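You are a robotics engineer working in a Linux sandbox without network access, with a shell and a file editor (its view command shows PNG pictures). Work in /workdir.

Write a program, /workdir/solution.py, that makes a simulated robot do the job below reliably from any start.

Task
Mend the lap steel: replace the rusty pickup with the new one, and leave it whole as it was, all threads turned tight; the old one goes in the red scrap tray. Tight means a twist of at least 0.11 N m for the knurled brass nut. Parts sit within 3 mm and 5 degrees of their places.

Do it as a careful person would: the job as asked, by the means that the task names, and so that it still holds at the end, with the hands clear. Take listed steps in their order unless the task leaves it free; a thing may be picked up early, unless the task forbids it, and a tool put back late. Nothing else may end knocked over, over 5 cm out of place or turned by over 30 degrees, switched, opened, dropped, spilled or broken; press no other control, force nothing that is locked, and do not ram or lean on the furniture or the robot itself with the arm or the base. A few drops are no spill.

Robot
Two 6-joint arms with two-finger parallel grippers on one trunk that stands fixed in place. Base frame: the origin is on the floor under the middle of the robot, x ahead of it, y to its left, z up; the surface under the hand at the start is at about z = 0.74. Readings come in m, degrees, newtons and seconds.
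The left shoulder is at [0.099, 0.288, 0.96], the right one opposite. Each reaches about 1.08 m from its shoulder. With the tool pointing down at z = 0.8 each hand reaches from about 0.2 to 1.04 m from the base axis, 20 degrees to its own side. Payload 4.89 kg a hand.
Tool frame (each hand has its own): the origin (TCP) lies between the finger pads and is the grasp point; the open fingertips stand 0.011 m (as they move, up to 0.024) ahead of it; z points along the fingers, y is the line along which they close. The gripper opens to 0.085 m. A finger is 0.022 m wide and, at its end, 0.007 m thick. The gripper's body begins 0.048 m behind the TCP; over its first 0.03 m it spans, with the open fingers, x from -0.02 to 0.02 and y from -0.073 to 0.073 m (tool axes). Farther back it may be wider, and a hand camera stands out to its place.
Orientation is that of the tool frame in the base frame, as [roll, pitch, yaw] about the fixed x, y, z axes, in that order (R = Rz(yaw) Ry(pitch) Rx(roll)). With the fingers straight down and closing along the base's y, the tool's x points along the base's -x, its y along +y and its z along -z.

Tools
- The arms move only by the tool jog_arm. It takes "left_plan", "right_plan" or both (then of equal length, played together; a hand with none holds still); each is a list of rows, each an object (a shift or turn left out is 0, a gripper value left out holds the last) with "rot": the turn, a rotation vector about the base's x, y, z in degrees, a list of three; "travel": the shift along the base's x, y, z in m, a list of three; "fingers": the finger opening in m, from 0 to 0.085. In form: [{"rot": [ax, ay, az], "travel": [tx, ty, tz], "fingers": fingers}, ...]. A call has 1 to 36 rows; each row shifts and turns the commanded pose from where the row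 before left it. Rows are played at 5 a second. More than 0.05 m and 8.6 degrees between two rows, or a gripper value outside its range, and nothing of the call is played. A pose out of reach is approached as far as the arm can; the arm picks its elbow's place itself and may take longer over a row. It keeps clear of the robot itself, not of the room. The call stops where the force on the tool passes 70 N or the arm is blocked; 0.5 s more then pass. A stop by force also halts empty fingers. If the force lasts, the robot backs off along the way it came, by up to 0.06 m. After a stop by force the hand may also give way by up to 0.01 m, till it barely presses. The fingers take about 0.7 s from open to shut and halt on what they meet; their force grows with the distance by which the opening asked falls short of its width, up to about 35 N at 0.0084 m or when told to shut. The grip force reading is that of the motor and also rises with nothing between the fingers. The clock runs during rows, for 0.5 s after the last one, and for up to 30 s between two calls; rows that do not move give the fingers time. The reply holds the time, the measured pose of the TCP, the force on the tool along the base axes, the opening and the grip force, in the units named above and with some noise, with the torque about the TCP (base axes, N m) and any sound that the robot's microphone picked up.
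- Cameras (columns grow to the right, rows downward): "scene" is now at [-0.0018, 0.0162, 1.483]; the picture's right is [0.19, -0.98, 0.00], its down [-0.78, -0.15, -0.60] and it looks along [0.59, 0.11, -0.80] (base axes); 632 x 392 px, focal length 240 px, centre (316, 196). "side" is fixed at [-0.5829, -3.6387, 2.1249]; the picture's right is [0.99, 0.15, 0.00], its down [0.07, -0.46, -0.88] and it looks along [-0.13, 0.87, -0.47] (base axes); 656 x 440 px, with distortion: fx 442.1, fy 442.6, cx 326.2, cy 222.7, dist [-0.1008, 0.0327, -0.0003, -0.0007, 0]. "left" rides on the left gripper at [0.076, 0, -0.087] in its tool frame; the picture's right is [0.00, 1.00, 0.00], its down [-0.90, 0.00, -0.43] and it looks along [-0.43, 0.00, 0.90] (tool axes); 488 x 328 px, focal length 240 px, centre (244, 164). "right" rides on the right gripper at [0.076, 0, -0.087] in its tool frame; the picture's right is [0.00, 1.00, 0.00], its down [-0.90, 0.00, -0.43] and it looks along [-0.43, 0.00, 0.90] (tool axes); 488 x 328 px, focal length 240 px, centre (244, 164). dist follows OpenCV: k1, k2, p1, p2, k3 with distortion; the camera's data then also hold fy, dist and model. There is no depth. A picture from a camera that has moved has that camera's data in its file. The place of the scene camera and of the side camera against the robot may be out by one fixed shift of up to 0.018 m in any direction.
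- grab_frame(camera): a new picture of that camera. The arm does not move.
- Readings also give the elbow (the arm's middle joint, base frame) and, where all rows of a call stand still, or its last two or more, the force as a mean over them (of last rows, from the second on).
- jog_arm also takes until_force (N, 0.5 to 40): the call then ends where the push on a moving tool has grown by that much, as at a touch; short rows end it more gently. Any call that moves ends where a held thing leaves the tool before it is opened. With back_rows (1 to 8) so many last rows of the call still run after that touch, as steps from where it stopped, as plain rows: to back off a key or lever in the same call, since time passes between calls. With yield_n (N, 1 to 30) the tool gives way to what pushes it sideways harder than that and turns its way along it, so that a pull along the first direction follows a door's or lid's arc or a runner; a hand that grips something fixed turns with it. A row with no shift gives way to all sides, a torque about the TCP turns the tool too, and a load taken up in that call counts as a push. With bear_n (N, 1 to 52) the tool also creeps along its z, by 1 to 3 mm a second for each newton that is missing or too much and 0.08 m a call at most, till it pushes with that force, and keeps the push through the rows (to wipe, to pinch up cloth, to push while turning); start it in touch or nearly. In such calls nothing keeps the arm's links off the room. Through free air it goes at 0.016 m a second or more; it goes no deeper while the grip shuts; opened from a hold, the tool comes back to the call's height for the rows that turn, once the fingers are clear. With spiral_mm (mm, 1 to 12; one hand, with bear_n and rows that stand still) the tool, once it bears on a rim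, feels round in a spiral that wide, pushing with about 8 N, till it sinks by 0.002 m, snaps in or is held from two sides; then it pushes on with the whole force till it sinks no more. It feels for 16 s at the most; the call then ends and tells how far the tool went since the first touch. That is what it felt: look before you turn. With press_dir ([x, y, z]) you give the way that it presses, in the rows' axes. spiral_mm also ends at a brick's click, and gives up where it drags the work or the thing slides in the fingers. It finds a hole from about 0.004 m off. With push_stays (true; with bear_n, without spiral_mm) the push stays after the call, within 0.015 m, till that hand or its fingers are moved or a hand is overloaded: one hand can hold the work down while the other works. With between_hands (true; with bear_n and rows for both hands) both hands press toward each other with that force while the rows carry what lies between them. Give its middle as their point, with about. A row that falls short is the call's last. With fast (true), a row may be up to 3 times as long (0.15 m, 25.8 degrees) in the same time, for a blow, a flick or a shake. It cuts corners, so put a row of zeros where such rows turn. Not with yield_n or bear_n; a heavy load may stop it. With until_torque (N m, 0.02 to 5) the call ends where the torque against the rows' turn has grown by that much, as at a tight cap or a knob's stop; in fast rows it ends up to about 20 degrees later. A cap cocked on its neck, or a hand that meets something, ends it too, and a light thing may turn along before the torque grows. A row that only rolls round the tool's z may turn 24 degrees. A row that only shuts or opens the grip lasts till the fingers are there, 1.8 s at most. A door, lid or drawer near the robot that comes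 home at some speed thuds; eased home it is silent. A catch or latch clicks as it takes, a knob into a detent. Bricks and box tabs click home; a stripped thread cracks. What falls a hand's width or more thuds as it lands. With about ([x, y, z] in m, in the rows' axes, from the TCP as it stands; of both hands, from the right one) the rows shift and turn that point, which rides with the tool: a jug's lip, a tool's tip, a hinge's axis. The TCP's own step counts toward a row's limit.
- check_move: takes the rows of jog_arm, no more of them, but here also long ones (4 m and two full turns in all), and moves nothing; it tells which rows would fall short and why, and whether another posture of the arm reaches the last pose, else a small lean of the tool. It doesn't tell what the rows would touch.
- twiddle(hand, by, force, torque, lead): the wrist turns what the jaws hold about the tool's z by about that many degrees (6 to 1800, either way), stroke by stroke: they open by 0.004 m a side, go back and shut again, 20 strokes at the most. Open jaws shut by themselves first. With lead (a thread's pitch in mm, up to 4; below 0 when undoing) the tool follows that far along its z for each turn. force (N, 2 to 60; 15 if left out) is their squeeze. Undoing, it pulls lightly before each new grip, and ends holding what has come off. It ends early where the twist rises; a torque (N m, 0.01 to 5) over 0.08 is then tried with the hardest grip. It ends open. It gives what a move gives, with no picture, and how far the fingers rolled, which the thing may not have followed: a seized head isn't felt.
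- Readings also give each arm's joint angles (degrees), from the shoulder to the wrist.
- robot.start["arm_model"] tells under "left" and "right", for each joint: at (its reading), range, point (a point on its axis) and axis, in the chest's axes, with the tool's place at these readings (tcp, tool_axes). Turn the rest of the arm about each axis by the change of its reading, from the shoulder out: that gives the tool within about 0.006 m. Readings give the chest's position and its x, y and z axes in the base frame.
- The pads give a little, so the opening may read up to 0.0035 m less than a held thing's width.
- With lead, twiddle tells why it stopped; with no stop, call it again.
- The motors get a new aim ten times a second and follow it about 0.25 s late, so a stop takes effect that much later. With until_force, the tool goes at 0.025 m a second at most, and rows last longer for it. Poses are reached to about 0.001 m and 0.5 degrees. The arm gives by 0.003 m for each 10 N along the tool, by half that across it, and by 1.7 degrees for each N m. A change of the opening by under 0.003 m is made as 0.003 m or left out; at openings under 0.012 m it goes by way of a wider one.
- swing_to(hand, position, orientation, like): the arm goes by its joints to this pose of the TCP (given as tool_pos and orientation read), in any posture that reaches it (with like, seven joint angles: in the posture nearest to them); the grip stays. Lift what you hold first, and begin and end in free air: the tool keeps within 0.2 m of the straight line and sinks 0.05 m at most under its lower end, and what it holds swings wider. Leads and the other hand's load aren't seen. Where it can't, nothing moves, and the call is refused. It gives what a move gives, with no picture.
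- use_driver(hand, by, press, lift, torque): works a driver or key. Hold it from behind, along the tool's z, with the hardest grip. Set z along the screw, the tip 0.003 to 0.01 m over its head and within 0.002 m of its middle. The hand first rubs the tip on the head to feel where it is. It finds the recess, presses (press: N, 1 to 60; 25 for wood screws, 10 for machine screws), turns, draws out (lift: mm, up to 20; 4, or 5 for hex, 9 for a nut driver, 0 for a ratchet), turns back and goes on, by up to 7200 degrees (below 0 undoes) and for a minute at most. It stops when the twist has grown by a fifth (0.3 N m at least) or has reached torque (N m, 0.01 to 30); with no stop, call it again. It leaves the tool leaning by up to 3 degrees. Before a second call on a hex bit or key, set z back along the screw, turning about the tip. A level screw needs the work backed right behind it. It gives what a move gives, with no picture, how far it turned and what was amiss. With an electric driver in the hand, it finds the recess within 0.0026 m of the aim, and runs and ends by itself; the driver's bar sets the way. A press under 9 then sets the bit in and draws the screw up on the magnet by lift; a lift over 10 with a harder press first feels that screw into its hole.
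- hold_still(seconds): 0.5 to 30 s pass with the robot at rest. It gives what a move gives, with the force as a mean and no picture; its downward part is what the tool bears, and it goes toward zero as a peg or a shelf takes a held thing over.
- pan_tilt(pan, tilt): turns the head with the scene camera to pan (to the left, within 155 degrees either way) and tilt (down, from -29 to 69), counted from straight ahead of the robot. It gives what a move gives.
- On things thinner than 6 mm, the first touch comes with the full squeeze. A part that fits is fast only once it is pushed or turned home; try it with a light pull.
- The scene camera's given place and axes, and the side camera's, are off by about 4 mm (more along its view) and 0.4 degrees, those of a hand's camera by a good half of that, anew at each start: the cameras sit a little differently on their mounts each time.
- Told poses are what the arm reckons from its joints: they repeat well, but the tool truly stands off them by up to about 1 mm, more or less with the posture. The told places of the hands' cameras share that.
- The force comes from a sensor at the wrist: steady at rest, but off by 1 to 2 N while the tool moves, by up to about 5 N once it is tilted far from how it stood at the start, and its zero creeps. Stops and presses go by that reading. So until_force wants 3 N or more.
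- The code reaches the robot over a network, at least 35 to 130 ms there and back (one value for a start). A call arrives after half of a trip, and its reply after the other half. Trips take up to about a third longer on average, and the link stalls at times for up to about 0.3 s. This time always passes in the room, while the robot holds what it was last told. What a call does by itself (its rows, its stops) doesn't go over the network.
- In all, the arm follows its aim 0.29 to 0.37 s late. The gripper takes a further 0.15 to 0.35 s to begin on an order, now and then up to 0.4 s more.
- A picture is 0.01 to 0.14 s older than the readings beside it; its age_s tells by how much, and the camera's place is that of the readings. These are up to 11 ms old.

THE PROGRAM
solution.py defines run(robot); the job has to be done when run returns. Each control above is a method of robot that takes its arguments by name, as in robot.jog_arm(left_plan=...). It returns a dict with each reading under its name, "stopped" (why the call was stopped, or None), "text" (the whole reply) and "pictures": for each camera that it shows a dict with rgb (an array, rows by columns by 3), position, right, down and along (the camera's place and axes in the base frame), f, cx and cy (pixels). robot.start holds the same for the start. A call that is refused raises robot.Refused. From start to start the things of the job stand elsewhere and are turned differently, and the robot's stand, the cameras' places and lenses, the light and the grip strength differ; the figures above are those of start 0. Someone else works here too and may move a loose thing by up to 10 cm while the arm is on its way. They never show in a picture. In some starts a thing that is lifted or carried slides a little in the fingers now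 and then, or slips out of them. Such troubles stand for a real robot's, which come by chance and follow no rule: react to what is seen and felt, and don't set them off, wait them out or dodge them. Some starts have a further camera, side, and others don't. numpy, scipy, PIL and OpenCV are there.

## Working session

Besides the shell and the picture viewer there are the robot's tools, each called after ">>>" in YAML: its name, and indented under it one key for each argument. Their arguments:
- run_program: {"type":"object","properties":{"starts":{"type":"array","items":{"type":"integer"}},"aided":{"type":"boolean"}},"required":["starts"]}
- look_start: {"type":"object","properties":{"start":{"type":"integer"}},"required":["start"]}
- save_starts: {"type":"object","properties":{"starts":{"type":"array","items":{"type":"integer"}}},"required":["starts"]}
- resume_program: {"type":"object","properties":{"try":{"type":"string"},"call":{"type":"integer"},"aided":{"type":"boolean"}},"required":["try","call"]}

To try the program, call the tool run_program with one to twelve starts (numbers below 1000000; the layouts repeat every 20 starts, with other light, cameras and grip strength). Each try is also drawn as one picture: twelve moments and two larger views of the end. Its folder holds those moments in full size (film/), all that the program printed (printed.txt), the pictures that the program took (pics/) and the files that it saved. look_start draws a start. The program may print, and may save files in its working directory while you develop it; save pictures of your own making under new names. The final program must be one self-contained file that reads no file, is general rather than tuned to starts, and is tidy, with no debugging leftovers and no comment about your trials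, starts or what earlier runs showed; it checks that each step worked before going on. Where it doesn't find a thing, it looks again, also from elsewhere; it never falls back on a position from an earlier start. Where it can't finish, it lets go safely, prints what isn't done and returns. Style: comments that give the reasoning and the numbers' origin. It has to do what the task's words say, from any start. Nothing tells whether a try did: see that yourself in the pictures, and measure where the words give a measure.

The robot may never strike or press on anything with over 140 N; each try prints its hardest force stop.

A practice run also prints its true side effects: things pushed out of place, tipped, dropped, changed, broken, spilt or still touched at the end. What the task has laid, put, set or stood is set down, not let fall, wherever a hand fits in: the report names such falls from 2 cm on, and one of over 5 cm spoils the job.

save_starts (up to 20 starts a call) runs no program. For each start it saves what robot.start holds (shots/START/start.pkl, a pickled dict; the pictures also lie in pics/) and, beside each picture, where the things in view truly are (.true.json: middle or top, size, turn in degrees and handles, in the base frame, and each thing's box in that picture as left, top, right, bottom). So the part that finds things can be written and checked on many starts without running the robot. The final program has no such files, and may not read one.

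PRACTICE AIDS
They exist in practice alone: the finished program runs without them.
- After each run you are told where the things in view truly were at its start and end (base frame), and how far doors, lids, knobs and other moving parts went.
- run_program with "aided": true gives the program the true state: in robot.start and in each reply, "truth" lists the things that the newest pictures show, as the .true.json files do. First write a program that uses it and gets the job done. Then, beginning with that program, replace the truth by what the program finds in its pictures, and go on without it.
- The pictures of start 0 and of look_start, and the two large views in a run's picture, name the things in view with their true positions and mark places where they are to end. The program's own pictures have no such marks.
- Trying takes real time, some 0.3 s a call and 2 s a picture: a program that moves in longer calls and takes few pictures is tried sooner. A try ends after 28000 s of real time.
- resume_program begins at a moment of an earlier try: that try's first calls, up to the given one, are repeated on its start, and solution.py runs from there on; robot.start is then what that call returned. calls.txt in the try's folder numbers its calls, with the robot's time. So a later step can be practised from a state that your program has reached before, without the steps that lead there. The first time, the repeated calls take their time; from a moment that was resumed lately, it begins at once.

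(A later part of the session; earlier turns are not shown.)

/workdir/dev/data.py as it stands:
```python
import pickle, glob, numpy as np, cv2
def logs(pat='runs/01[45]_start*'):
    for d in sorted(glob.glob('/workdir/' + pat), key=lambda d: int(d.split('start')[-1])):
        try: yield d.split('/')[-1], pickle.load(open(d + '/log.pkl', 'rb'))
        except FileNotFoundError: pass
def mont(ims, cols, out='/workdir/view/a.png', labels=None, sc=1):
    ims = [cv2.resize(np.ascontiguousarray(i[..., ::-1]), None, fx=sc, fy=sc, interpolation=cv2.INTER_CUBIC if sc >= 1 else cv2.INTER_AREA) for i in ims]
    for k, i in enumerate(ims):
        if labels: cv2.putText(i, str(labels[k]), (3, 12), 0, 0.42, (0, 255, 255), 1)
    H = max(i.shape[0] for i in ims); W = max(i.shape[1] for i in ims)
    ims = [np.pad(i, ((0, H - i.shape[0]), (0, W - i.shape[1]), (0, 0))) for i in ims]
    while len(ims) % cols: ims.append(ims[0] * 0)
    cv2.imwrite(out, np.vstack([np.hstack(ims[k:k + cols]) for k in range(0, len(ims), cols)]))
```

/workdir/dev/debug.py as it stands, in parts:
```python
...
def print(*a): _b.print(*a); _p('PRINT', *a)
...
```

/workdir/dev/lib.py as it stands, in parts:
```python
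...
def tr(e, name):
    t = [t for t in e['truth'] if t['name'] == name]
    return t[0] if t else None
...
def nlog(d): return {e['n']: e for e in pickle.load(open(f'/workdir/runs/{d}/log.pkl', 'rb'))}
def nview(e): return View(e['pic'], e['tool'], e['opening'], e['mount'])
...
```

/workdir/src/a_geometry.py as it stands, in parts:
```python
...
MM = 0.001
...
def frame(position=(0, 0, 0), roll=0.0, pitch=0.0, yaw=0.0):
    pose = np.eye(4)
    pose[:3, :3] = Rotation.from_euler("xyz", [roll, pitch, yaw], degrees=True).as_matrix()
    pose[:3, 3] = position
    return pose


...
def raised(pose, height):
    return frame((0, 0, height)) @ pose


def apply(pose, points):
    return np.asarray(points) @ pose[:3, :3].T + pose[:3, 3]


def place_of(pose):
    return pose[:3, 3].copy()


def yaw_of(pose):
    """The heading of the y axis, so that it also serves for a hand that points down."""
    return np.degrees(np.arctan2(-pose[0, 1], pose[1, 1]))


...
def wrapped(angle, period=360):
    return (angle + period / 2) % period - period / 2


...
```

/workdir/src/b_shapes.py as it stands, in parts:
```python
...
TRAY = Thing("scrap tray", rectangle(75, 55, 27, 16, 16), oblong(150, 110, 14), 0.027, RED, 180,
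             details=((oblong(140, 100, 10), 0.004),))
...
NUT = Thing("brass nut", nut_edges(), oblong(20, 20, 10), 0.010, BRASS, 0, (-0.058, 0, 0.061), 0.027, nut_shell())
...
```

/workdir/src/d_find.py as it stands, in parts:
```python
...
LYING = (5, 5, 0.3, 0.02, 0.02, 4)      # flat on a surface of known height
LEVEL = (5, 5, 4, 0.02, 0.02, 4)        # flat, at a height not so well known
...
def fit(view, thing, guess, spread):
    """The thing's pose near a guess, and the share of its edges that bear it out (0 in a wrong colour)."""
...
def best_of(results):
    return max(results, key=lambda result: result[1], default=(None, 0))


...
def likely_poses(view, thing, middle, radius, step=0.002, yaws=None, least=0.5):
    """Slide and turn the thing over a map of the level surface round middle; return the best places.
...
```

```bash
cd /workdir; sed -n '/^#378 /,/^#412 /p' runs/029_start10/out.txt | sed 's/ T=\[[^]]*\]//; s/ jog_arm//; s/ t=[0-9.]*//' | cut -c1-170; cd dev; python - <<'E'
from lib import *
L=nlog('029_start10')
ns=[n for n in L if 378<=n<=412 and 'tool' in L[n]]
print(ns)
for n in ns: print(n,tr(L[n],'red scrap tray') and (tr(L[n],'red scrap tray')['centre'],tr(L[n],'red scrap tray')['yaw']))
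mont([L[n]['pic']['rgb'] for n in ns[:6]],3,labels=[str(n) for n in ns[:6]])
E
```

```text
#378 {'until_force': 6} p=[0.3934, -0.1293, 0.7757] o=[180.0, -0.1, 179.8] F=[0.0, 0.9, -0.9] w=0.048 g=0.1    
>> take_hold rusty pickup 0.04800000000000003
#379  p=[0.3933, -0.1292, 0.7756] o=[180.0, -0.2, 179.8] F=[-0.1, 1.1, -0.8] w=0.0339 g=29.5    
#380 {'until_force': 6} p=[0.3933, -0.1289, 0.7916] o=[180.0, -0.1, 179.8] F=[-0.1, 0.6, -2.1] w=0.0339 g=30.2    
#381  p=[0.3932, -0.1289, 0.8603] o=[180.0, -0.1, 179.8] F=[-0.2, 0.4, -2.4] w=0.0339 g=30.3    
#382  p=[0.5902, 0.2962, 0.8597] o=[180.0, -0.2, 179.8] F=[0.0, 0.4, -2.4] w=0.0339 g=29.5    
#383 look
   FIT rusty pickup gripped q=0.95 [590.2, 296.2, 818.7] yaw -0.2 tilt 0.2 | hand [-0.2, 0.0, 41.0] yaw -0.0 tilt 180.0
#384  p=[0.5639, 0.2358, 0.8599] o=[180.0, 0.1, 138.3] F=[0.1, 1.1, -2.0] w=0.0339 g=29.7    
>> lower_to [564.2, 236.3, 744.1] yaw -42.0 tilt 0.0 0.032
#385 {'until_force': 6} p=[0.564, 0.2367, 0.8174] o=[180.0, 0.1, 137.8] F=[-0.1, 0.6, -1.8] w=0.0339 g=30.0    
#386 look
   FIT rusty pickup gripped q=0.80 [563.8, 236.9, 777.5] yaw -42.2 tilt 0.1 | hand [0.4, 0.0, 39.9] yaw -0.0 tilt 180.0
#387  p=[0.5644, 0.2358, 0.8161] o=[180.0, 0.1, 137.8] F=[0.3, 1.0, -1.7] w=0.0339 g=29.0    
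#388 {'until_force': 4} p=[0.5654, 0.236, 0.813] o=[-180.0, 0.1, 137.9] F=[0.0, 1.4, -0.2] w=0.0339 g=30.0   stopped in row 6 (left hand): the force on the tool changed b
>> height_over [564.2, 236.3, 744.1] yaw -42.0 tilt 0.0
#389 look
   FIT rusty pickup gripped q=0.87 [565.2, 236.2, 772.9] yaw -42.2 tilt 0.1 | hand [0.3, -0.0, 40.1] yaw 0.1 tilt 180.0
<< height_over 0.02882661660661195
<< lower_to 0.02882661660661195
PRINT Setback in 'put the rusty pickup in the scrap tray': the pickup came down on the tray's rim.
#390  p=[0.5648, 0.2359, 0.8602] o=[-179.9, 0.1, 137.9] F=[0.2, 0.9, -2.6] w=0.0339 g=30.1    
#391  p=[0.5647, 0.2364, 0.86] o=[179.7, -0.1, -180.0] F=[0.2, 0.8, -2.2] w=0.0339 g=30.1    
#392 look
   FIT rusty pickup gripped q=0.92 [564.8, 236.5, 819.0] yaw -0.0 tilt 0.3 | hand [-0.2, -0.1, 41.0] yaw 0.0 tilt 180.0
#393  p=[0.5608, 0.2485, 0.8602] o=[179.9, -0.2, 135.1] F=[0.2, 0.6, -2.1] w=0.0339 g=30.0    
>> lower_to [560.7, 248.4, 744.1] yaw -45.0 tilt 0.0 0.032
#394 {'until_force': 6} p=[0.5606, 0.2482, 0.8164] o=[-179.8, 0.2, 134.7] F=[0.1, 0.9, -2.0] w=0.0339 g=30.0    
#395 look
   FIT rusty pickup gripped q=0.83 [560.4, 248.2, 776.3] yaw -45.4 tilt 0.3 | hand [0.3, -0.0, 40.1] yaw 0.1 tilt 180.0
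#396  p=[0.5606, 0.2482, 0.8161] o=[-179.8, 0.2, 135.2] F=[0.0, 0.8, -2.3] w=0.0339 g=30.0    
#397  p=[0.5606, 0.2482, 0.8166] o=[-180.0, -0.2, 135.2] F=[0.1, 0.8, -1.9] w=0.0339 g=29.9    
#398 {'until_force': 4} p=[0.5609, 0.2482, 0.8102] o=[-180.0, 0.0, 135.2] F=[0.1, 1.0, -0.3] w=0.0339 g=29.5   stopped in row 10 (left hand): the force on the tool change
>> height_over [560.7, 248.4, 744.1] yaw -45.0 tilt 0.0
#399 look
   FIT rusty pickup gripped q=0.81 [560.7, 248.4, 770.0] yaw -44.9 tilt 0.0 | hand [0.3, -0.0, 40.2] yaw 0.1 tilt 180.0
<< height_over 0.02588306499499003
<< lower_to 0.02588306499499003
PRINT Setback in 'put the rusty pickup in the scrap tray': the pickup came down on the tray's rim.
#400  p=[0.5604, 0.2486, 0.8605] o=[179.8, -0.5, 135.2] F=[0.2, 1.1, -2.8] w=0.0339 g=29.3    
#401  p=[0.5603, 0.2484, 0.8599] o=[179.8, 0.1, 180.0] F=[0.2, 0.7, -2.7] w=0.0339 g=29.5    
#402 look
   FIT rusty pickup gripped q=0.94 [560.3, 248.4, 819.1] yaw -0.1 tilt 0.2 | hand [0.0, -0.1, 40.8] yaw 0.1 tilt 180.0
#403  p=[0.5605, 0.2484, 0.8601] o=[179.8, 0.1, 138.4] F=[0.2, 0.8, -2.2] w=0.0339 g=29.6    
>> lower_to [560.3, 248.4, 744.1] yaw -42.0 tilt 0.0 0.032
#404 {'until_force': 6} p=[0.5611, 0.2482, 0.8171] o=[-179.7, -0.2, 137.9] F=[0.1, 0.7, -2.0] w=0.0339 g=29.4    
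#405 look
   FIT rusty pickup gripped q=0.83 [560.7, 248.2, 776.7] yaw -42.2 tilt 0.4 | hand [0.2, -0.0, 40.4] yaw 0.1 tilt 180.0
#406  p=[0.56, 0.2477, 0.8169] o=[179.9, 0.0, 137.9] F=[0.4, 0.5, -2.1] w=0.0339 g=29.4    
#407  p=[0.5598, 0.2491, 0.8161] o=[179.9, 0.0, 137.9] F=[0.3, 0.6, -2.2] w=0.0339 g=29.2    
#408  p=[0.5611, 0.2482, 0.8165] o=[179.9, 0.0, 137.9] F=[0.2, 1.0, -2.0] w=0.0339 g=29.8    
#409 {'until_force': 4} p=[0.5612, 0.2482, 0.8102] o=[179.9, 0.1, 137.9] F=[0.0, 1.0, 0.0] w=0.0339 g=29.7   stopped in row 10 (left hand): the force on the tool changed 
>> height_over [560.3, 248.4, 744.1] yaw -42.0 tilt 0.0
#410 look
   FIT rusty pickup gripped q=0.79 [561.0, 248.5, 770.2] yaw -42.2 tilt 0.1 | hand [0.4, 0.0, 40.0] yaw 0.1 tilt 180.0
<< height_over 0.02609946858696198
<< lower_to 0.02609946858696198
PRINT Setback in 'put the rusty pickup in the scrap tray': the pickup came down on the tray's rim.
#411  p=[0.5609, 0.2483, 0.8604] o=[179.8, 0.1, 137.9] F=[-0.1, 0.8, -1.3] w=0.0 g=24.4   stopped in row 2 (left hand): the held thing left the tool; the commanded pose i
#412 hold_still {'seconds': 1} p=[0.5609, 0.2483, 0.8604] o=[179.9, 0.0, 137.9] F=[0.1, 0.7, -0.9] w=0.0 g=24.3    
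[383, 386, 389, 392, 395, 399, 402, 405, 410]
383 ([0.561, 0.247, 0.773], 137.0)
386 ([0.561, 0.247, 0.773], 137.0)
389 ([0.561, 0.247, 0.773], 136.0)
392 ([0.561, 0.247, 0.773], 136.0)
395 ([0.561, 0.247, 0.773], 136.0)
399 ([0.561, 0.247, 0.773], 136.0)
402 ([0.561, 0.247, 0.773], 136.0)
405 ([0.561, 0.247, 0.773], 136.0)
410 ([0.561, 0.247, 0.773], 136.0)
```

View /workdir/view/a.png

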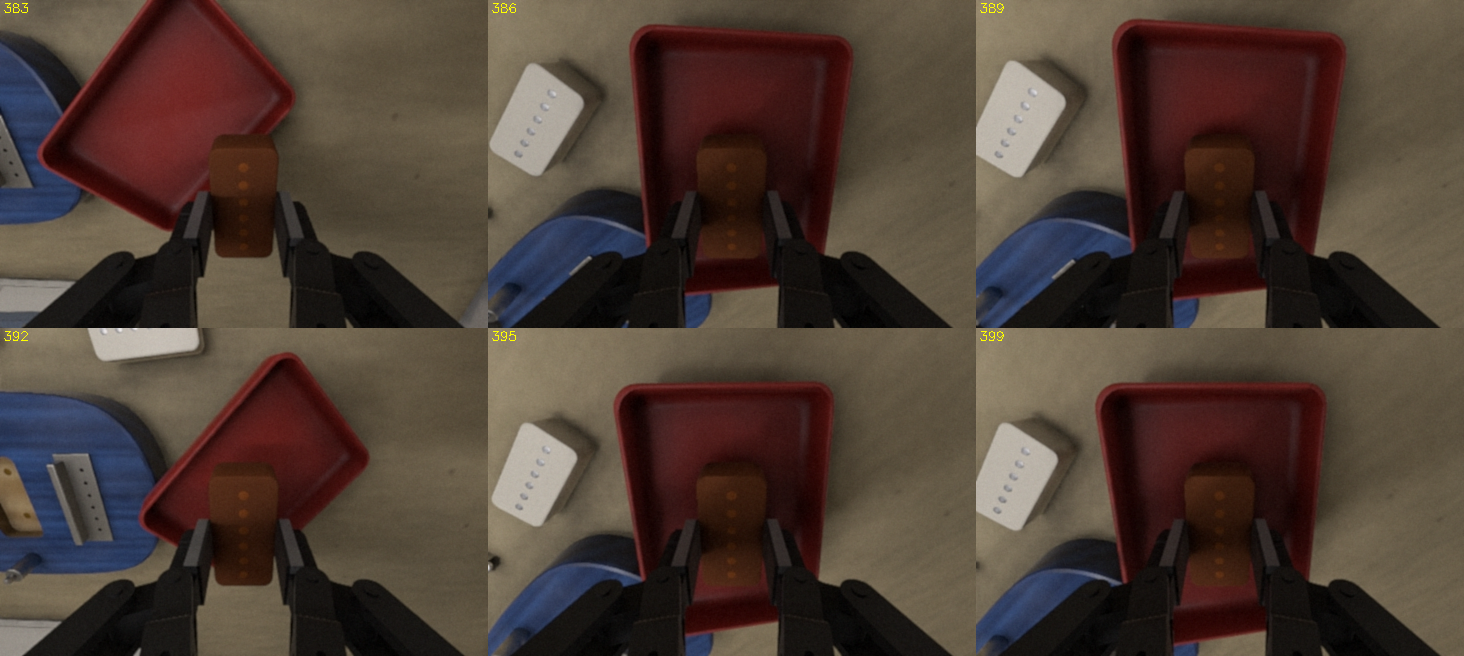

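```bash
cd /workdir/dev; python - <<'E'
from lib import *
L=nlog('029_start10'); last=None
for n in L:
    t=tr(L[n],'red scrap tray')
    if t and (t['centre'],t['yaw'])!=last and n<390: last=(t['centre'],t['yaw']); print(n,last,t['tilt'])
print([n for n in L if 255<n<310])
ns=[n for n in L if 275<=n<=300 and 'tool' in L[n]]
mont([L[n]['pic']['rgb'] for n in ns[:6]],3,labels=[str(n) for n in ns[:6]])
E
sed -n '/^#267 /,/^#275 /p;/^#280 /,/^#293 /p' ../runs/029_start10/out.txt | sed 's/ T=\[[^]]*\]//; s/ jog_arm//; s/ t=[0-9.]*//' | cut -c1-190
```

```text
3 ([0.591, 0.297, 0.754], 131.0) 0
257 ([0.594, 0.307, 0.754], 135.0) 0
290 ([0.595, 0.303, 0.844], 131.0) 1
296 ([0.561, 0.247, 0.773], 137.0) 12
389 ([0.561, 0.247, 0.773], 136.0) 13
[257, 259, 261, 263, 265, 267, 277, 279, 281, 290, 296, 298, 300]
#267 look
<< look_round [595.5, 217.0, 756.6] yaw 56.2 tilt 90.2 0.9166666666666666
   TRUE ([587.0, 210.0, 757.0], 'bench', [12.0, 160.0, 17.0], -8.0, 90) err [0.3, 0.1, -0.4]
<< find [595.5, 217.0, 756.6] yaw 56.2 tilt 90.2
>> grasp_of rusty pickup
<< grasp_of Grasp([578.1, 220.7, 788.8] yaw -49.6 tilt 180.0 open 35.8 depth 9.0 plain False)
#268  p=[0.5783, 0.2205, 0.9301] o=[179.9, 0.1, 130.3] F=[0.5, 0.5, -1.1] w=0.085 g=0.1    
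#269  p=[0.5777, 0.2209, 0.8599] o=[180.0, 0.1, 130.3] F=[0.2, 0.1, -0.4] w=0.085 g=0.0    
#270 {'until_force': 6} p=[0.578, 0.2211, 0.8233] o=[180.0, 0.1, 130.3] F=[0.4, 0.6, -0.5] w=0.0355 g=0.1    
#271  p=[0.5785, 0.2202, 0.8249] o=[179.9, 0.1, 130.3] F=[0.5, 0.6, -0.9] w=0.0355 g=0.0    
#272  p=[0.578, 0.2213, 0.8236] o=[179.9, 0.1, 130.3] F=[0.3, 0.7, -1.0] w=0.0355 g=0.1    
#273  p=[0.5783, 0.2202, 0.8237] o=[179.9, 0.1, 130.3] F=[0.1, 0.1, -0.9] w=0.0355 g=0.0    
#274 {'until_force': 6} p=[0.5785, 0.2208, 0.7912] o=[180.0, 0.1, 130.8] F=[0.4, 0.4, -0.1] w=0.0355 g=0.8   stopped in row 9 (left hand): the force on the tool changed by as much as was ask
PRINT Setback in 'put the rusty pickup in the scrap tray': the hand met something on its way.
>> pick rusty pickup
>> find rusty pickup
>> look_round rusty pickup [0.5955, 0.217, 0.7566]
#275  p=[0.5778, 0.2209, 0.9301] o=[180.0, 0.1, 130.8] F=[0.1, 0.5, -1.2] w=0.0355 g=0.0    
#280  p=[0.5951, 0.2169, 0.9302] o=[179.8, 0.1, -100.3] F=[0.2, 0.5, -0.9] w=0.085 g=0.0    
#281 look
<< look_round [597.2, 218.2, 759.0] yaw 138.6 tilt 98.6 0.836137538172422
   TRUE ([587.0, 210.0, 757.0], 'bench', [12.0, 160.0, 17.0], -8.0, 90) err [2.1, 1.2, 0.4]
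<< find [597.2, 218.2, 759.0] yaw 138.6 tilt 98.6
>> grasp_of rusty pickup
<< grasp_of Grasp([584.5, 216.6, 787.8] yaw -49.3 tilt 180.0 open 40.3 depth 9.0 plain False)
#282  p=[0.5844, 0.217, 0.9308] o=[-180.0, 0.1, 130.6] F=[0.8, 0.6, -0.7] w=0.085 g=0.0    
#283  p=[0.5842, 0.2166, 0.8596] o=[180.0, 0.1, 130.7] F=[0.0, 0.6, -0.5] w=0.085 g=0.1    
#284 {'until_force': 6} p=[0.5849, 0.2165, 0.8226] o=[180.0, 0.1, 130.7] F=[0.6, 0.4, -0.8] w=0.0402 g=0.1    
#285  p=[0.5849, 0.2165, 0.8227] o=[180.0, 0.1, 130.7] F=[0.7, 0.5, -0.8] w=0.0402 g=0.0    
#286 {'until_force': 6} p=[0.5847, 0.2162, 0.7882] o=[180.0, 0.1, 130.7] F=[0.5, 0.9, -0.6] w=0.0402 g=0.0    
>> take_hold rusty pickup 0.04031799962630177
#287  p=[0.5848, 0.2163, 0.7887] o=[-179.5, -0.1, 130.8] F=[0.0, 1.2, 0.6] w=0.025 g=30.9    
#288 {'until_force': 6} p=[0.5841, 0.2161, 0.803] o=[-179.8, 0.0, 130.7] F=[0.5, 1.0, -3.9] w=0.025 g=29.7    
>> lay_out rusty pickup
#289  p=[0.5848, 0.2164, 0.88] o=[-179.7, -0.1, 130.8] F=[0.4, 0.7, -4.2] w=0.025 g=29.2    
>> free_spot rusty pickup
<< free_spot [394.8, -150.0, 740.2] yaw 0.0 tilt 0.0
INJECT rusty pickup 2
#291  p=[0.5307, 0.1121, 0.8814] o=[-179.9, -0.1, 130.8] F=[0.7, 1.0, -0.9] w=0.0312 g=0.0    
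#292  p=[0.5307, 0.1122, 0.8814] o=[-179.9, -0.1, 130.8] F=[0.5, 1.1, -1.1] w=0.0 g=22.8    
#293 hold_still {'seconds': 1} p=[0.5307, 0.1122, 0.8814] o=[-179.9, -0.1, 130.8] F=[0.5, 0.8, -1.1] w=0.0 g=22.4    
```

View /workdir/view/a.png

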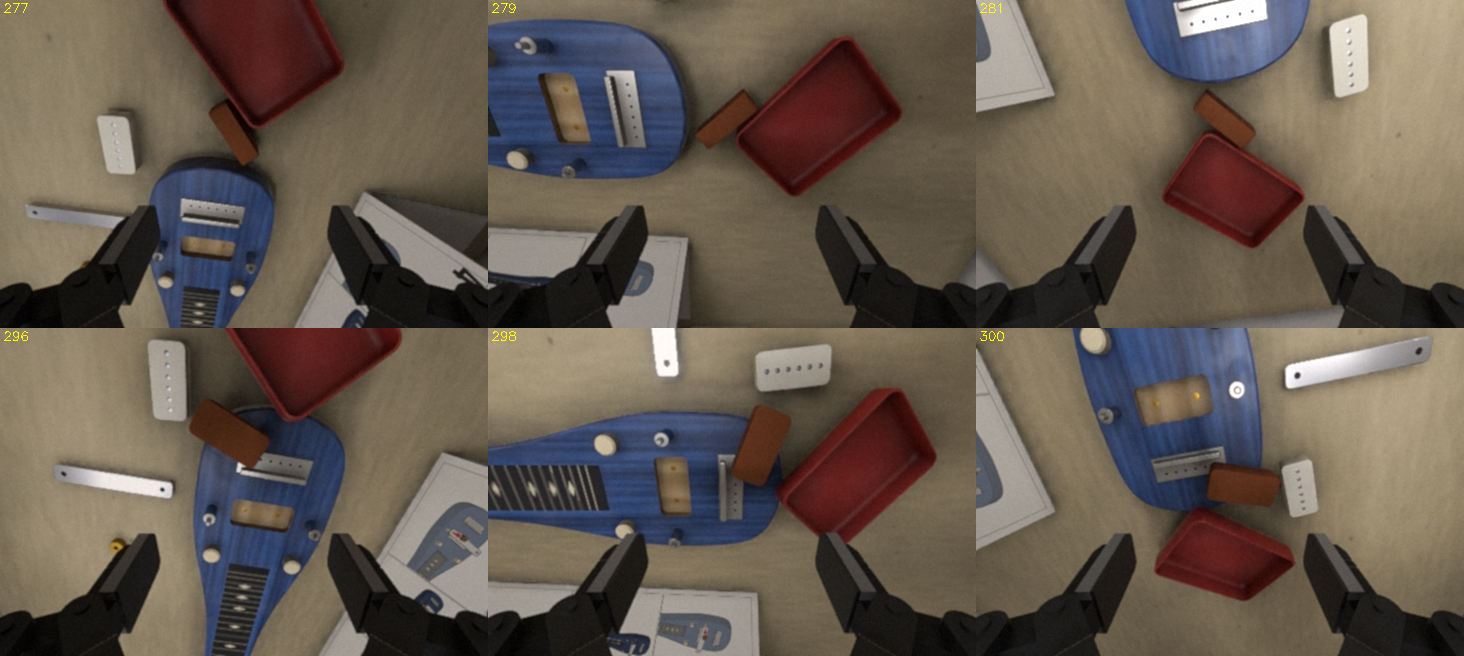

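```bash
cd /workdir/dev; python - <<'E'
from lib import *
import time
for run in ('029_start10','024_start1','029_start5'):
  L=nlog(run)
  for n in {'029_start10':(257,259,261,263,265,267,277,279,281),'024_start1':(127,129,131,133,135,137),'029_start5':range(128,140)}[run]:
    if n not in L or 'tool' not in L[n]: continue
    e=L[n]; v=nview(e); last=e['places']['scrap tray']; t=tr(e,'red scrap tray'); t0=time.time()
    g=[last,*likely_poses(v,TRAY,place_of(last),0.02,1.5*MM,yaw_of(last)+np.arange(-12,13,2))]
    p,q=best_of(fit(v,TRAY,x,LYING) for x in g)
    print(n,f'{q:.2f}',t and ((place_of(p)-t['centre'])[:2]*1000,round(wrapped(yaw_of(p)-t['yaw'],90))),round(time.time()-t0,2))
E
grep -h 'FIT brass nut level' ../runs/02[349]*/out.txt | sort -k5 | head -12;  sed -n '/^#520 /,$p' ../runs/029_start6/out.txt | grep -B3 'FIT brass' | grep -v jog_arm
```

```text
257 0.44 (array([-0.39, -0.32]), 0) 0.05
259 0.87 (array([ 0.15, -0.45]), 0) 0.04
261 0.98 (array([ 0.42, -2.05]), 0) 0.04
263 0.68 (array([1.77, 1.91]), 0) 0.04
265 0.75 (array([-2.37, -2.29]), 0) 0.04
267 0.89 (array([ 0.43, -1.82]), 1) 0.04
277 0.57 (array([-2.33, -0.25]), 2) 0.04
279 0.67 (array([-2.72, -2.19]), 0) 0.04
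281 0.98 (array([ 0.56, -1.77]), 0) 0.04
127 0.93 (array([ 0.08, -0.42]), 0) 0.04
129 0.90 (array([-0.77, -0.17]), 0) 0.05
131 0.88 (array([-0.23, -0.43]), 0) 0.04
133 0.68 (array([-1.2 ,  0.99]), 3) 0.05
135 0.96 (array([-1.31,  0.09]), 0) 0.04
137 0.77 (array([-0.13, -0.23]), 0) 0.04
128 0.83 (array([ 0.41, -0.22]), 0) 0.04
130 0.79 (array([-0.76,  2.97]), 0) 0.04
132 0.92 (array([ 0.07, -0.95]), 0) 0.04
134 0.70 (array([0.41, 2.88]), 0) 0.04
136 1.00 (array([-0.96,  0.51]), 0) 0.04
138 0.83 (array([-0.22, -0.01]), 0) 0.04
   FIT brass nut level q=0.75 [615.3, 50.1, 802.2] yaw 0.2 tilt 0.0 
   FIT brass nut level q=0.80 [615.3, 99.9, 802.9] yaw -0.0 tilt 0.0 
   FIT brass nut level q=0.80 [615.4, 100.0, 802.2] yaw -0.0 tilt 0.0 
   FIT brass nut level q=0.82 [516.2, 50.3, 800.5] yaw 0.1 tilt 0.0 
   FIT brass nut level q=0.83 [516.3, 50.6, 800.0] yaw 0.3 tilt 0.0 
   FIT brass nut level q=0.83 [614.3, 49.9, 803.2] yaw 0.2 tilt 0.0 
   FIT brass nut level q=0.85 [515.8, 50.3, 801.1] yaw 0.1 tilt 0.0 
   FIT brass nut level q=0.85 [516.6, 46.5, 802.5] yaw 0.3 tilt 0.0 
   FIT brass nut level q=0.85 [615.8, 50.0, 800.6] yaw 0.2 tilt 0.0 
   FIT brass nut level q=0.86 [614.7, 49.9, 803.1] yaw 0.3 tilt 0.0 
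   FIT brass nut level q=0.88 [515.3, 50.2, 802.3] yaw 0.2 tilt 0.0 
   FIT brass nut level q=0.88 [515.8, 51.0, 799.3] yaw 0.2 tilt 0.0 
   FIT lap steel lying q=0.97 [674.2, 50.2, 740.0] yaw 0.3 tilt 0.0 
#533 look
   FIT brass nut level q=0.86 [614.7, 49.9, 803.1] yaw 0.3 tilt 0.0 
--
   FIT lap steel lying q=0.93 [674.2, 49.9, 740.0] yaw 0.2 tilt 0.0 
#546 look
   FIT brass nut level q=0.83 [614.3, 49.9, 803.2] yaw 0.2 tilt 0.0 
--
   FIT lap steel lying q=0.96 [674.1, 49.9, 740.0] yaw 0.2 tilt 0.0 
#559 look
   FIT brass nut level q=0.89 [615.7, 50.2, 801.4] yaw 0.2 tilt 0.0 
```

```bash
cd /workdir/dev; python - <<'E'
from lib import *
import re,os
R=[]
for d in sorted(glob.glob('/workdir/runs/02[349]_*')+glob.glob('/workdir/runs/018_*')):
    T=open(d+'/out.txt').read().split('\n'); L=nlog(os.path.basename(d))
    for i,l in enumerate(T):
        if 'FIT brass nut level' in l and any('is_seated brass' in x for x in T[i-10:i]):
            n=int(T[i-1].split()[0][1:]); e=L[n]; v=nview(e); G=e['places']['lap steel']; seat=frame(apply(G,NUT.seat),yaw=wrapped(yaw_of(G),180))
            r=[]
            for sp in (LEVEL,(0.3,1,4,.02,.02,4),(0.1,1,4,.02,.02,4)):
                p,q=best_of(fit(v,NUT,raised(seat,z),sp) for z in (0,.004,.008)); r+=[*(place_of(p)-place_of(seat))*1000,q]
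            R.append(r)
R=np.array(R); print(len(R)); print(R.mean(0)); print(R.std(0)); print(R.min(0)); print(R.max(0))
E
```

```text
48
[-0.15  0.26  0.07  0.89  0.    0.26 -0.19  0.89 -0.    0.26 -0.19  0.89]
[0.62 0.22 0.96 0.05 0.07 0.21 0.43 0.06 0.01 0.21 0.45 0.05]
[-1.88 -0.26 -1.59  0.8  -0.17 -0.26 -0.98  0.72 -0.02 -0.26 -1.24  0.74]
[1.24 0.81 2.18 0.97 0.2  0.76 0.56 0.97 0.02 0.76 0.68 0.97]
```

```bash
cd /workdir/dev; sed -n '/^#322 /,/^#398 /p' ../runs/029_start9/out.txt | grep -E "until_force': [468]|Grasp|let_down|TRUE|J=|w=0.02[0-9]|PRINT|FIT" | sed 's/ T=\[[^]]*\]//; s/ jog_arm//; s/ t=[0-9.]*//; s/ J=\[[^]]*\]//' | cut -c1-160; sed -n '/^#197 /,/^#215 /p' ../runs/029_start4/out.txt | grep look_round; python - <<'E'
from lib import *
L=nlog('029_start4'); ns=[n for n in L if 197<=n<=208]
M=nlog('029_start11'); ms=[n for n in M if 20<=n<=26]
mont([L[n]['pic']['rgb'] for n in ns[:3]]+[M[n]['pic']['rgb'] for n in ms[-3:]],3)
E
```

```text
   TRUE ([609.0, 64.0, 793.0], 'bench', [-15.0, 14.0, 53.0], 90.0, 90) err [-0.3, -0.0, 0.4]
<< grasp_of Grasp([608.7, 64.0, 828.4] yaw -89.9 tilt 180.0 open 36.1 depth 9.0 plain True)
#326 {'until_force': 6} p=[0.6085, 0.0641, 0.8633] o=[179.8, 0.0, 89.9] F=[-0.2, 0.6, -0.5] w=0.0364 g=0.1    
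#329 {'until_force': 6} p=[0.6088, 0.0642, 0.8287] o=[179.8, 0.0, 89.9] F=[-0.3, 0.6, 0.2] w=0.0364 g=0.1    
#330  p=[0.6088, 0.0642, 0.8288] o=[179.8, 0.0, 89.9] F=[0.2, 0.5, 0.5] w=0.022 g=42.4    
#331 {'until_force': 6} p=[0.6091, 0.0643, 0.8444] o=[179.8, 0.0, 89.9] F=[-0.3, 0.3, -2.1] w=0.022 g=42.8    
#332  p=[0.6091, 0.0646, 0.8798] o=[179.9, 0.0, 89.9] F=[-0.3, 0.3, -2.2] w=0.022 g=42.9    
#334  p=[0.443, 0.1489, 0.8798] o=[180.0, 0.1, 89.9] F=[0.0, 0.4, -1.3] w=0.022 g=42.7    
>> let_down new pickup [0.4441, 0.1496, 0.7401] [0.0, 0.0, 0.0] yaw -0.7 tilt 138.0
#335 {'until_force': 8} p=[0.4446, 0.1757, 0.8358] o=[-137.9, 0.6, 179.7] F=[0.0, 1.4, -2.5] w=0.022 g=43.0   
#336 {'until_force': 4} p=[0.4446, 0.1753, 0.7992] o=[-137.9, 0.6, 179.6] F=[0.2, 1.4, -2.4] w=0.022 g=43.0   
#337 {'until_force': 4} p=[0.4443, 0.176, 0.7947] o=[-137.7, 0.8, 179.6] F=[0.5, 1.1, -1.3] w=0.022 g=42.9  stopped in row 8 (left hand): the force on the tool 
#338  p=[0.4443, 0.176, 0.7947] o=[-137.7, 0.8, 179.6] F=[0.1, 1.5, -1.5] w=0.03 g=0.1   
#339  p=[0.4442, 0.1956, 0.8166] o=[-137.6, 0.8, 179.6] F=[-0.2, 1.4, -1.5] w=0.03 g=0.0   
   TRUE ([443.0, 136.0, 757.0], 'bench', [-181.0, 86.0, 17.0], -113.0, 90) err [-0.1, -0.4, -1.2]
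<< grasp_of Grasp([442.9, 135.5, 788.0] yaw -16.6 tilt 180.0 open 35.9 depth 9.0 plain True)
#350 {'until_force': 6} p=[0.4426, 0.1357, 0.8237] o=[180.0, 0.2, 163.3] F=[0.0, 0.3, 0.1] w=0.0356 g=0.0    
#352 {'until_force': 6} p=[0.4424, 0.1357, 0.7876] o=[180.0, 0.1, 163.3] F=[-0.5, 0.5, 0.3] w=0.0356 g=0.1    
#353  p=[0.4424, 0.1357, 0.7877] o=[-180.0, 0.2, 163.8] F=[0.0, 0.5, 0.4] w=0.022 g=42.8    
#354 {'until_force': 6} p=[0.4429, 0.1355, 0.8037] o=[-180.0, 0.2, 163.8] F=[-0.2, 0.5, -1.5] w=0.022 g=43.0    
>> let_down new pickup [0.4429, 0.1355, 0.8037] [0.0, 0.0, 0.0] yaw 0.9 tilt 138.0
PRINT Setback in 'fit the new pickup': the new pickup slipped out of the fingers.
   TRUE ([444.0, 135.0, 757.0], 'bench', [-180.0, 85.0, 17.0], 38.0, 90) err [-0.2, -0.5, -0.7]
<< grasp_of Grasp([443.7, 134.4, 788.5] yaw -19.2 tilt 180.0 open 35.9 depth 9.0 plain True)
#366 {'until_force': 6} p=[0.4442, 0.1341, 0.8233] o=[179.9, -0.2, 160.7] F=[-0.1, 0.2, 0.2] w=0.0356 g=0.0    
#370 {'until_force': 6} p=[0.4444, 0.1342, 0.7882] o=[179.9, -0.2, 160.7] F=[0.0, 0.6, 0.3] w=0.0356 g=0.1    
#371  p=[0.4444, 0.1341, 0.7883] o=[179.9, -0.2, 160.7] F=[-0.2, 0.5, 0.6] w=0.022 g=43.3    
#372 {'until_force': 6} p=[0.444, 0.1342, 0.8041] o=[179.9, -0.2, 160.7] F=[0.0, 0.5, -1.7] w=0.022 g=43.2    
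>> let_down new pickup [0.444, 0.1342, 0.8041] [0.0, 0.0, 0.0] yaw -0.2 tilt 138.0
#373  p=[0.4438, 0.1344, 0.8149] o=[179.9, -0.2, 160.7] F=[-0.2, 0.0, -1.9] w=0.022 g=42.5    
#374 {'until_force': 8} p=[0.4453, 0.1577, 0.829] o=[-137.8, 0.4, -179.9] F=[0.1, 1.0, -2.6] w=0.022 g=42.9   
#375 {'until_force': 4} p=[0.4448, 0.1572, 0.7931] o=[-137.9, 0.4, -180.0] F=[-0.1, 1.4, -2.2] w=0.022 g=42.8   
#376 {'until_force': 4} p=[0.4452, 0.1575, 0.7828] o=[-137.8, 0.4, -180.0] F=[0.1, 1.8, -0.9] w=0.022 g=43.0  stopped in row 14 (left hand): the force on the to
#377  p=[0.4451, 0.1575, 0.7828] o=[-137.9, 0.4, -180.0] F=[0.1, 1.8, -1.5] w=0.03 g=0.0   
#378  p=[0.445, 0.1777, 0.8046] o=[-137.8, 0.4, 180.0] F=[0.0, 1.0, -1.7] w=0.03 g=0.0   
   TRUE ([443.0, 147.0, 751.0], 'bench', [-181.0, 97.0, 11.0], -91.0, 0) err [0.3, 0.0, -0.6]
<< grasp_of Grasp([443.3, 147.0, 775.6] yaw -1.3 tilt 180.0 open 48.0 depth 9.0 plain True)
#389 {'until_force': 6} p=[0.444, 0.1469, 0.8013] o=[-180.0, 0.0, 178.7] F=[-0.1, 0.6, 0.2] w=0.0484 g=0.0    
   FIT new pickup lying q=0.98 [443.6, 146.9, 739.9] yaw -1.4 tilt 0.0 
#392 {'until_force': 6} p=[0.4437, 0.1468, 0.7758] o=[-180.0, 0.0, 178.7] F=[0.3, 0.7, 0.7] w=0.0484 g=0.0    
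#394 {'until_force': 6} p=[0.4436, 0.1469, 0.7922] o=[-180.0, 0.0, 178.7] F=[0.1, 0.6, -1.0] w=0.0227 g=1.6   stopped in row 5 (left hand): the held thing left 
PRINT Setback in 'fit the new pickup': the hand met something on its way.
PRINT Setback in 'fit the new pickup': the new pickup slipped out of the fingers.
>> look_round new pickup [0.6751, 0.1002, 0.8251]
<< look_round None 0
>> look_round new pickup [0.5815, 0.124, 0.7406]
<< look_round [566.7, 129.5, 757.5] yaw -130.9 tilt 89.2 0.9791666666666666
```

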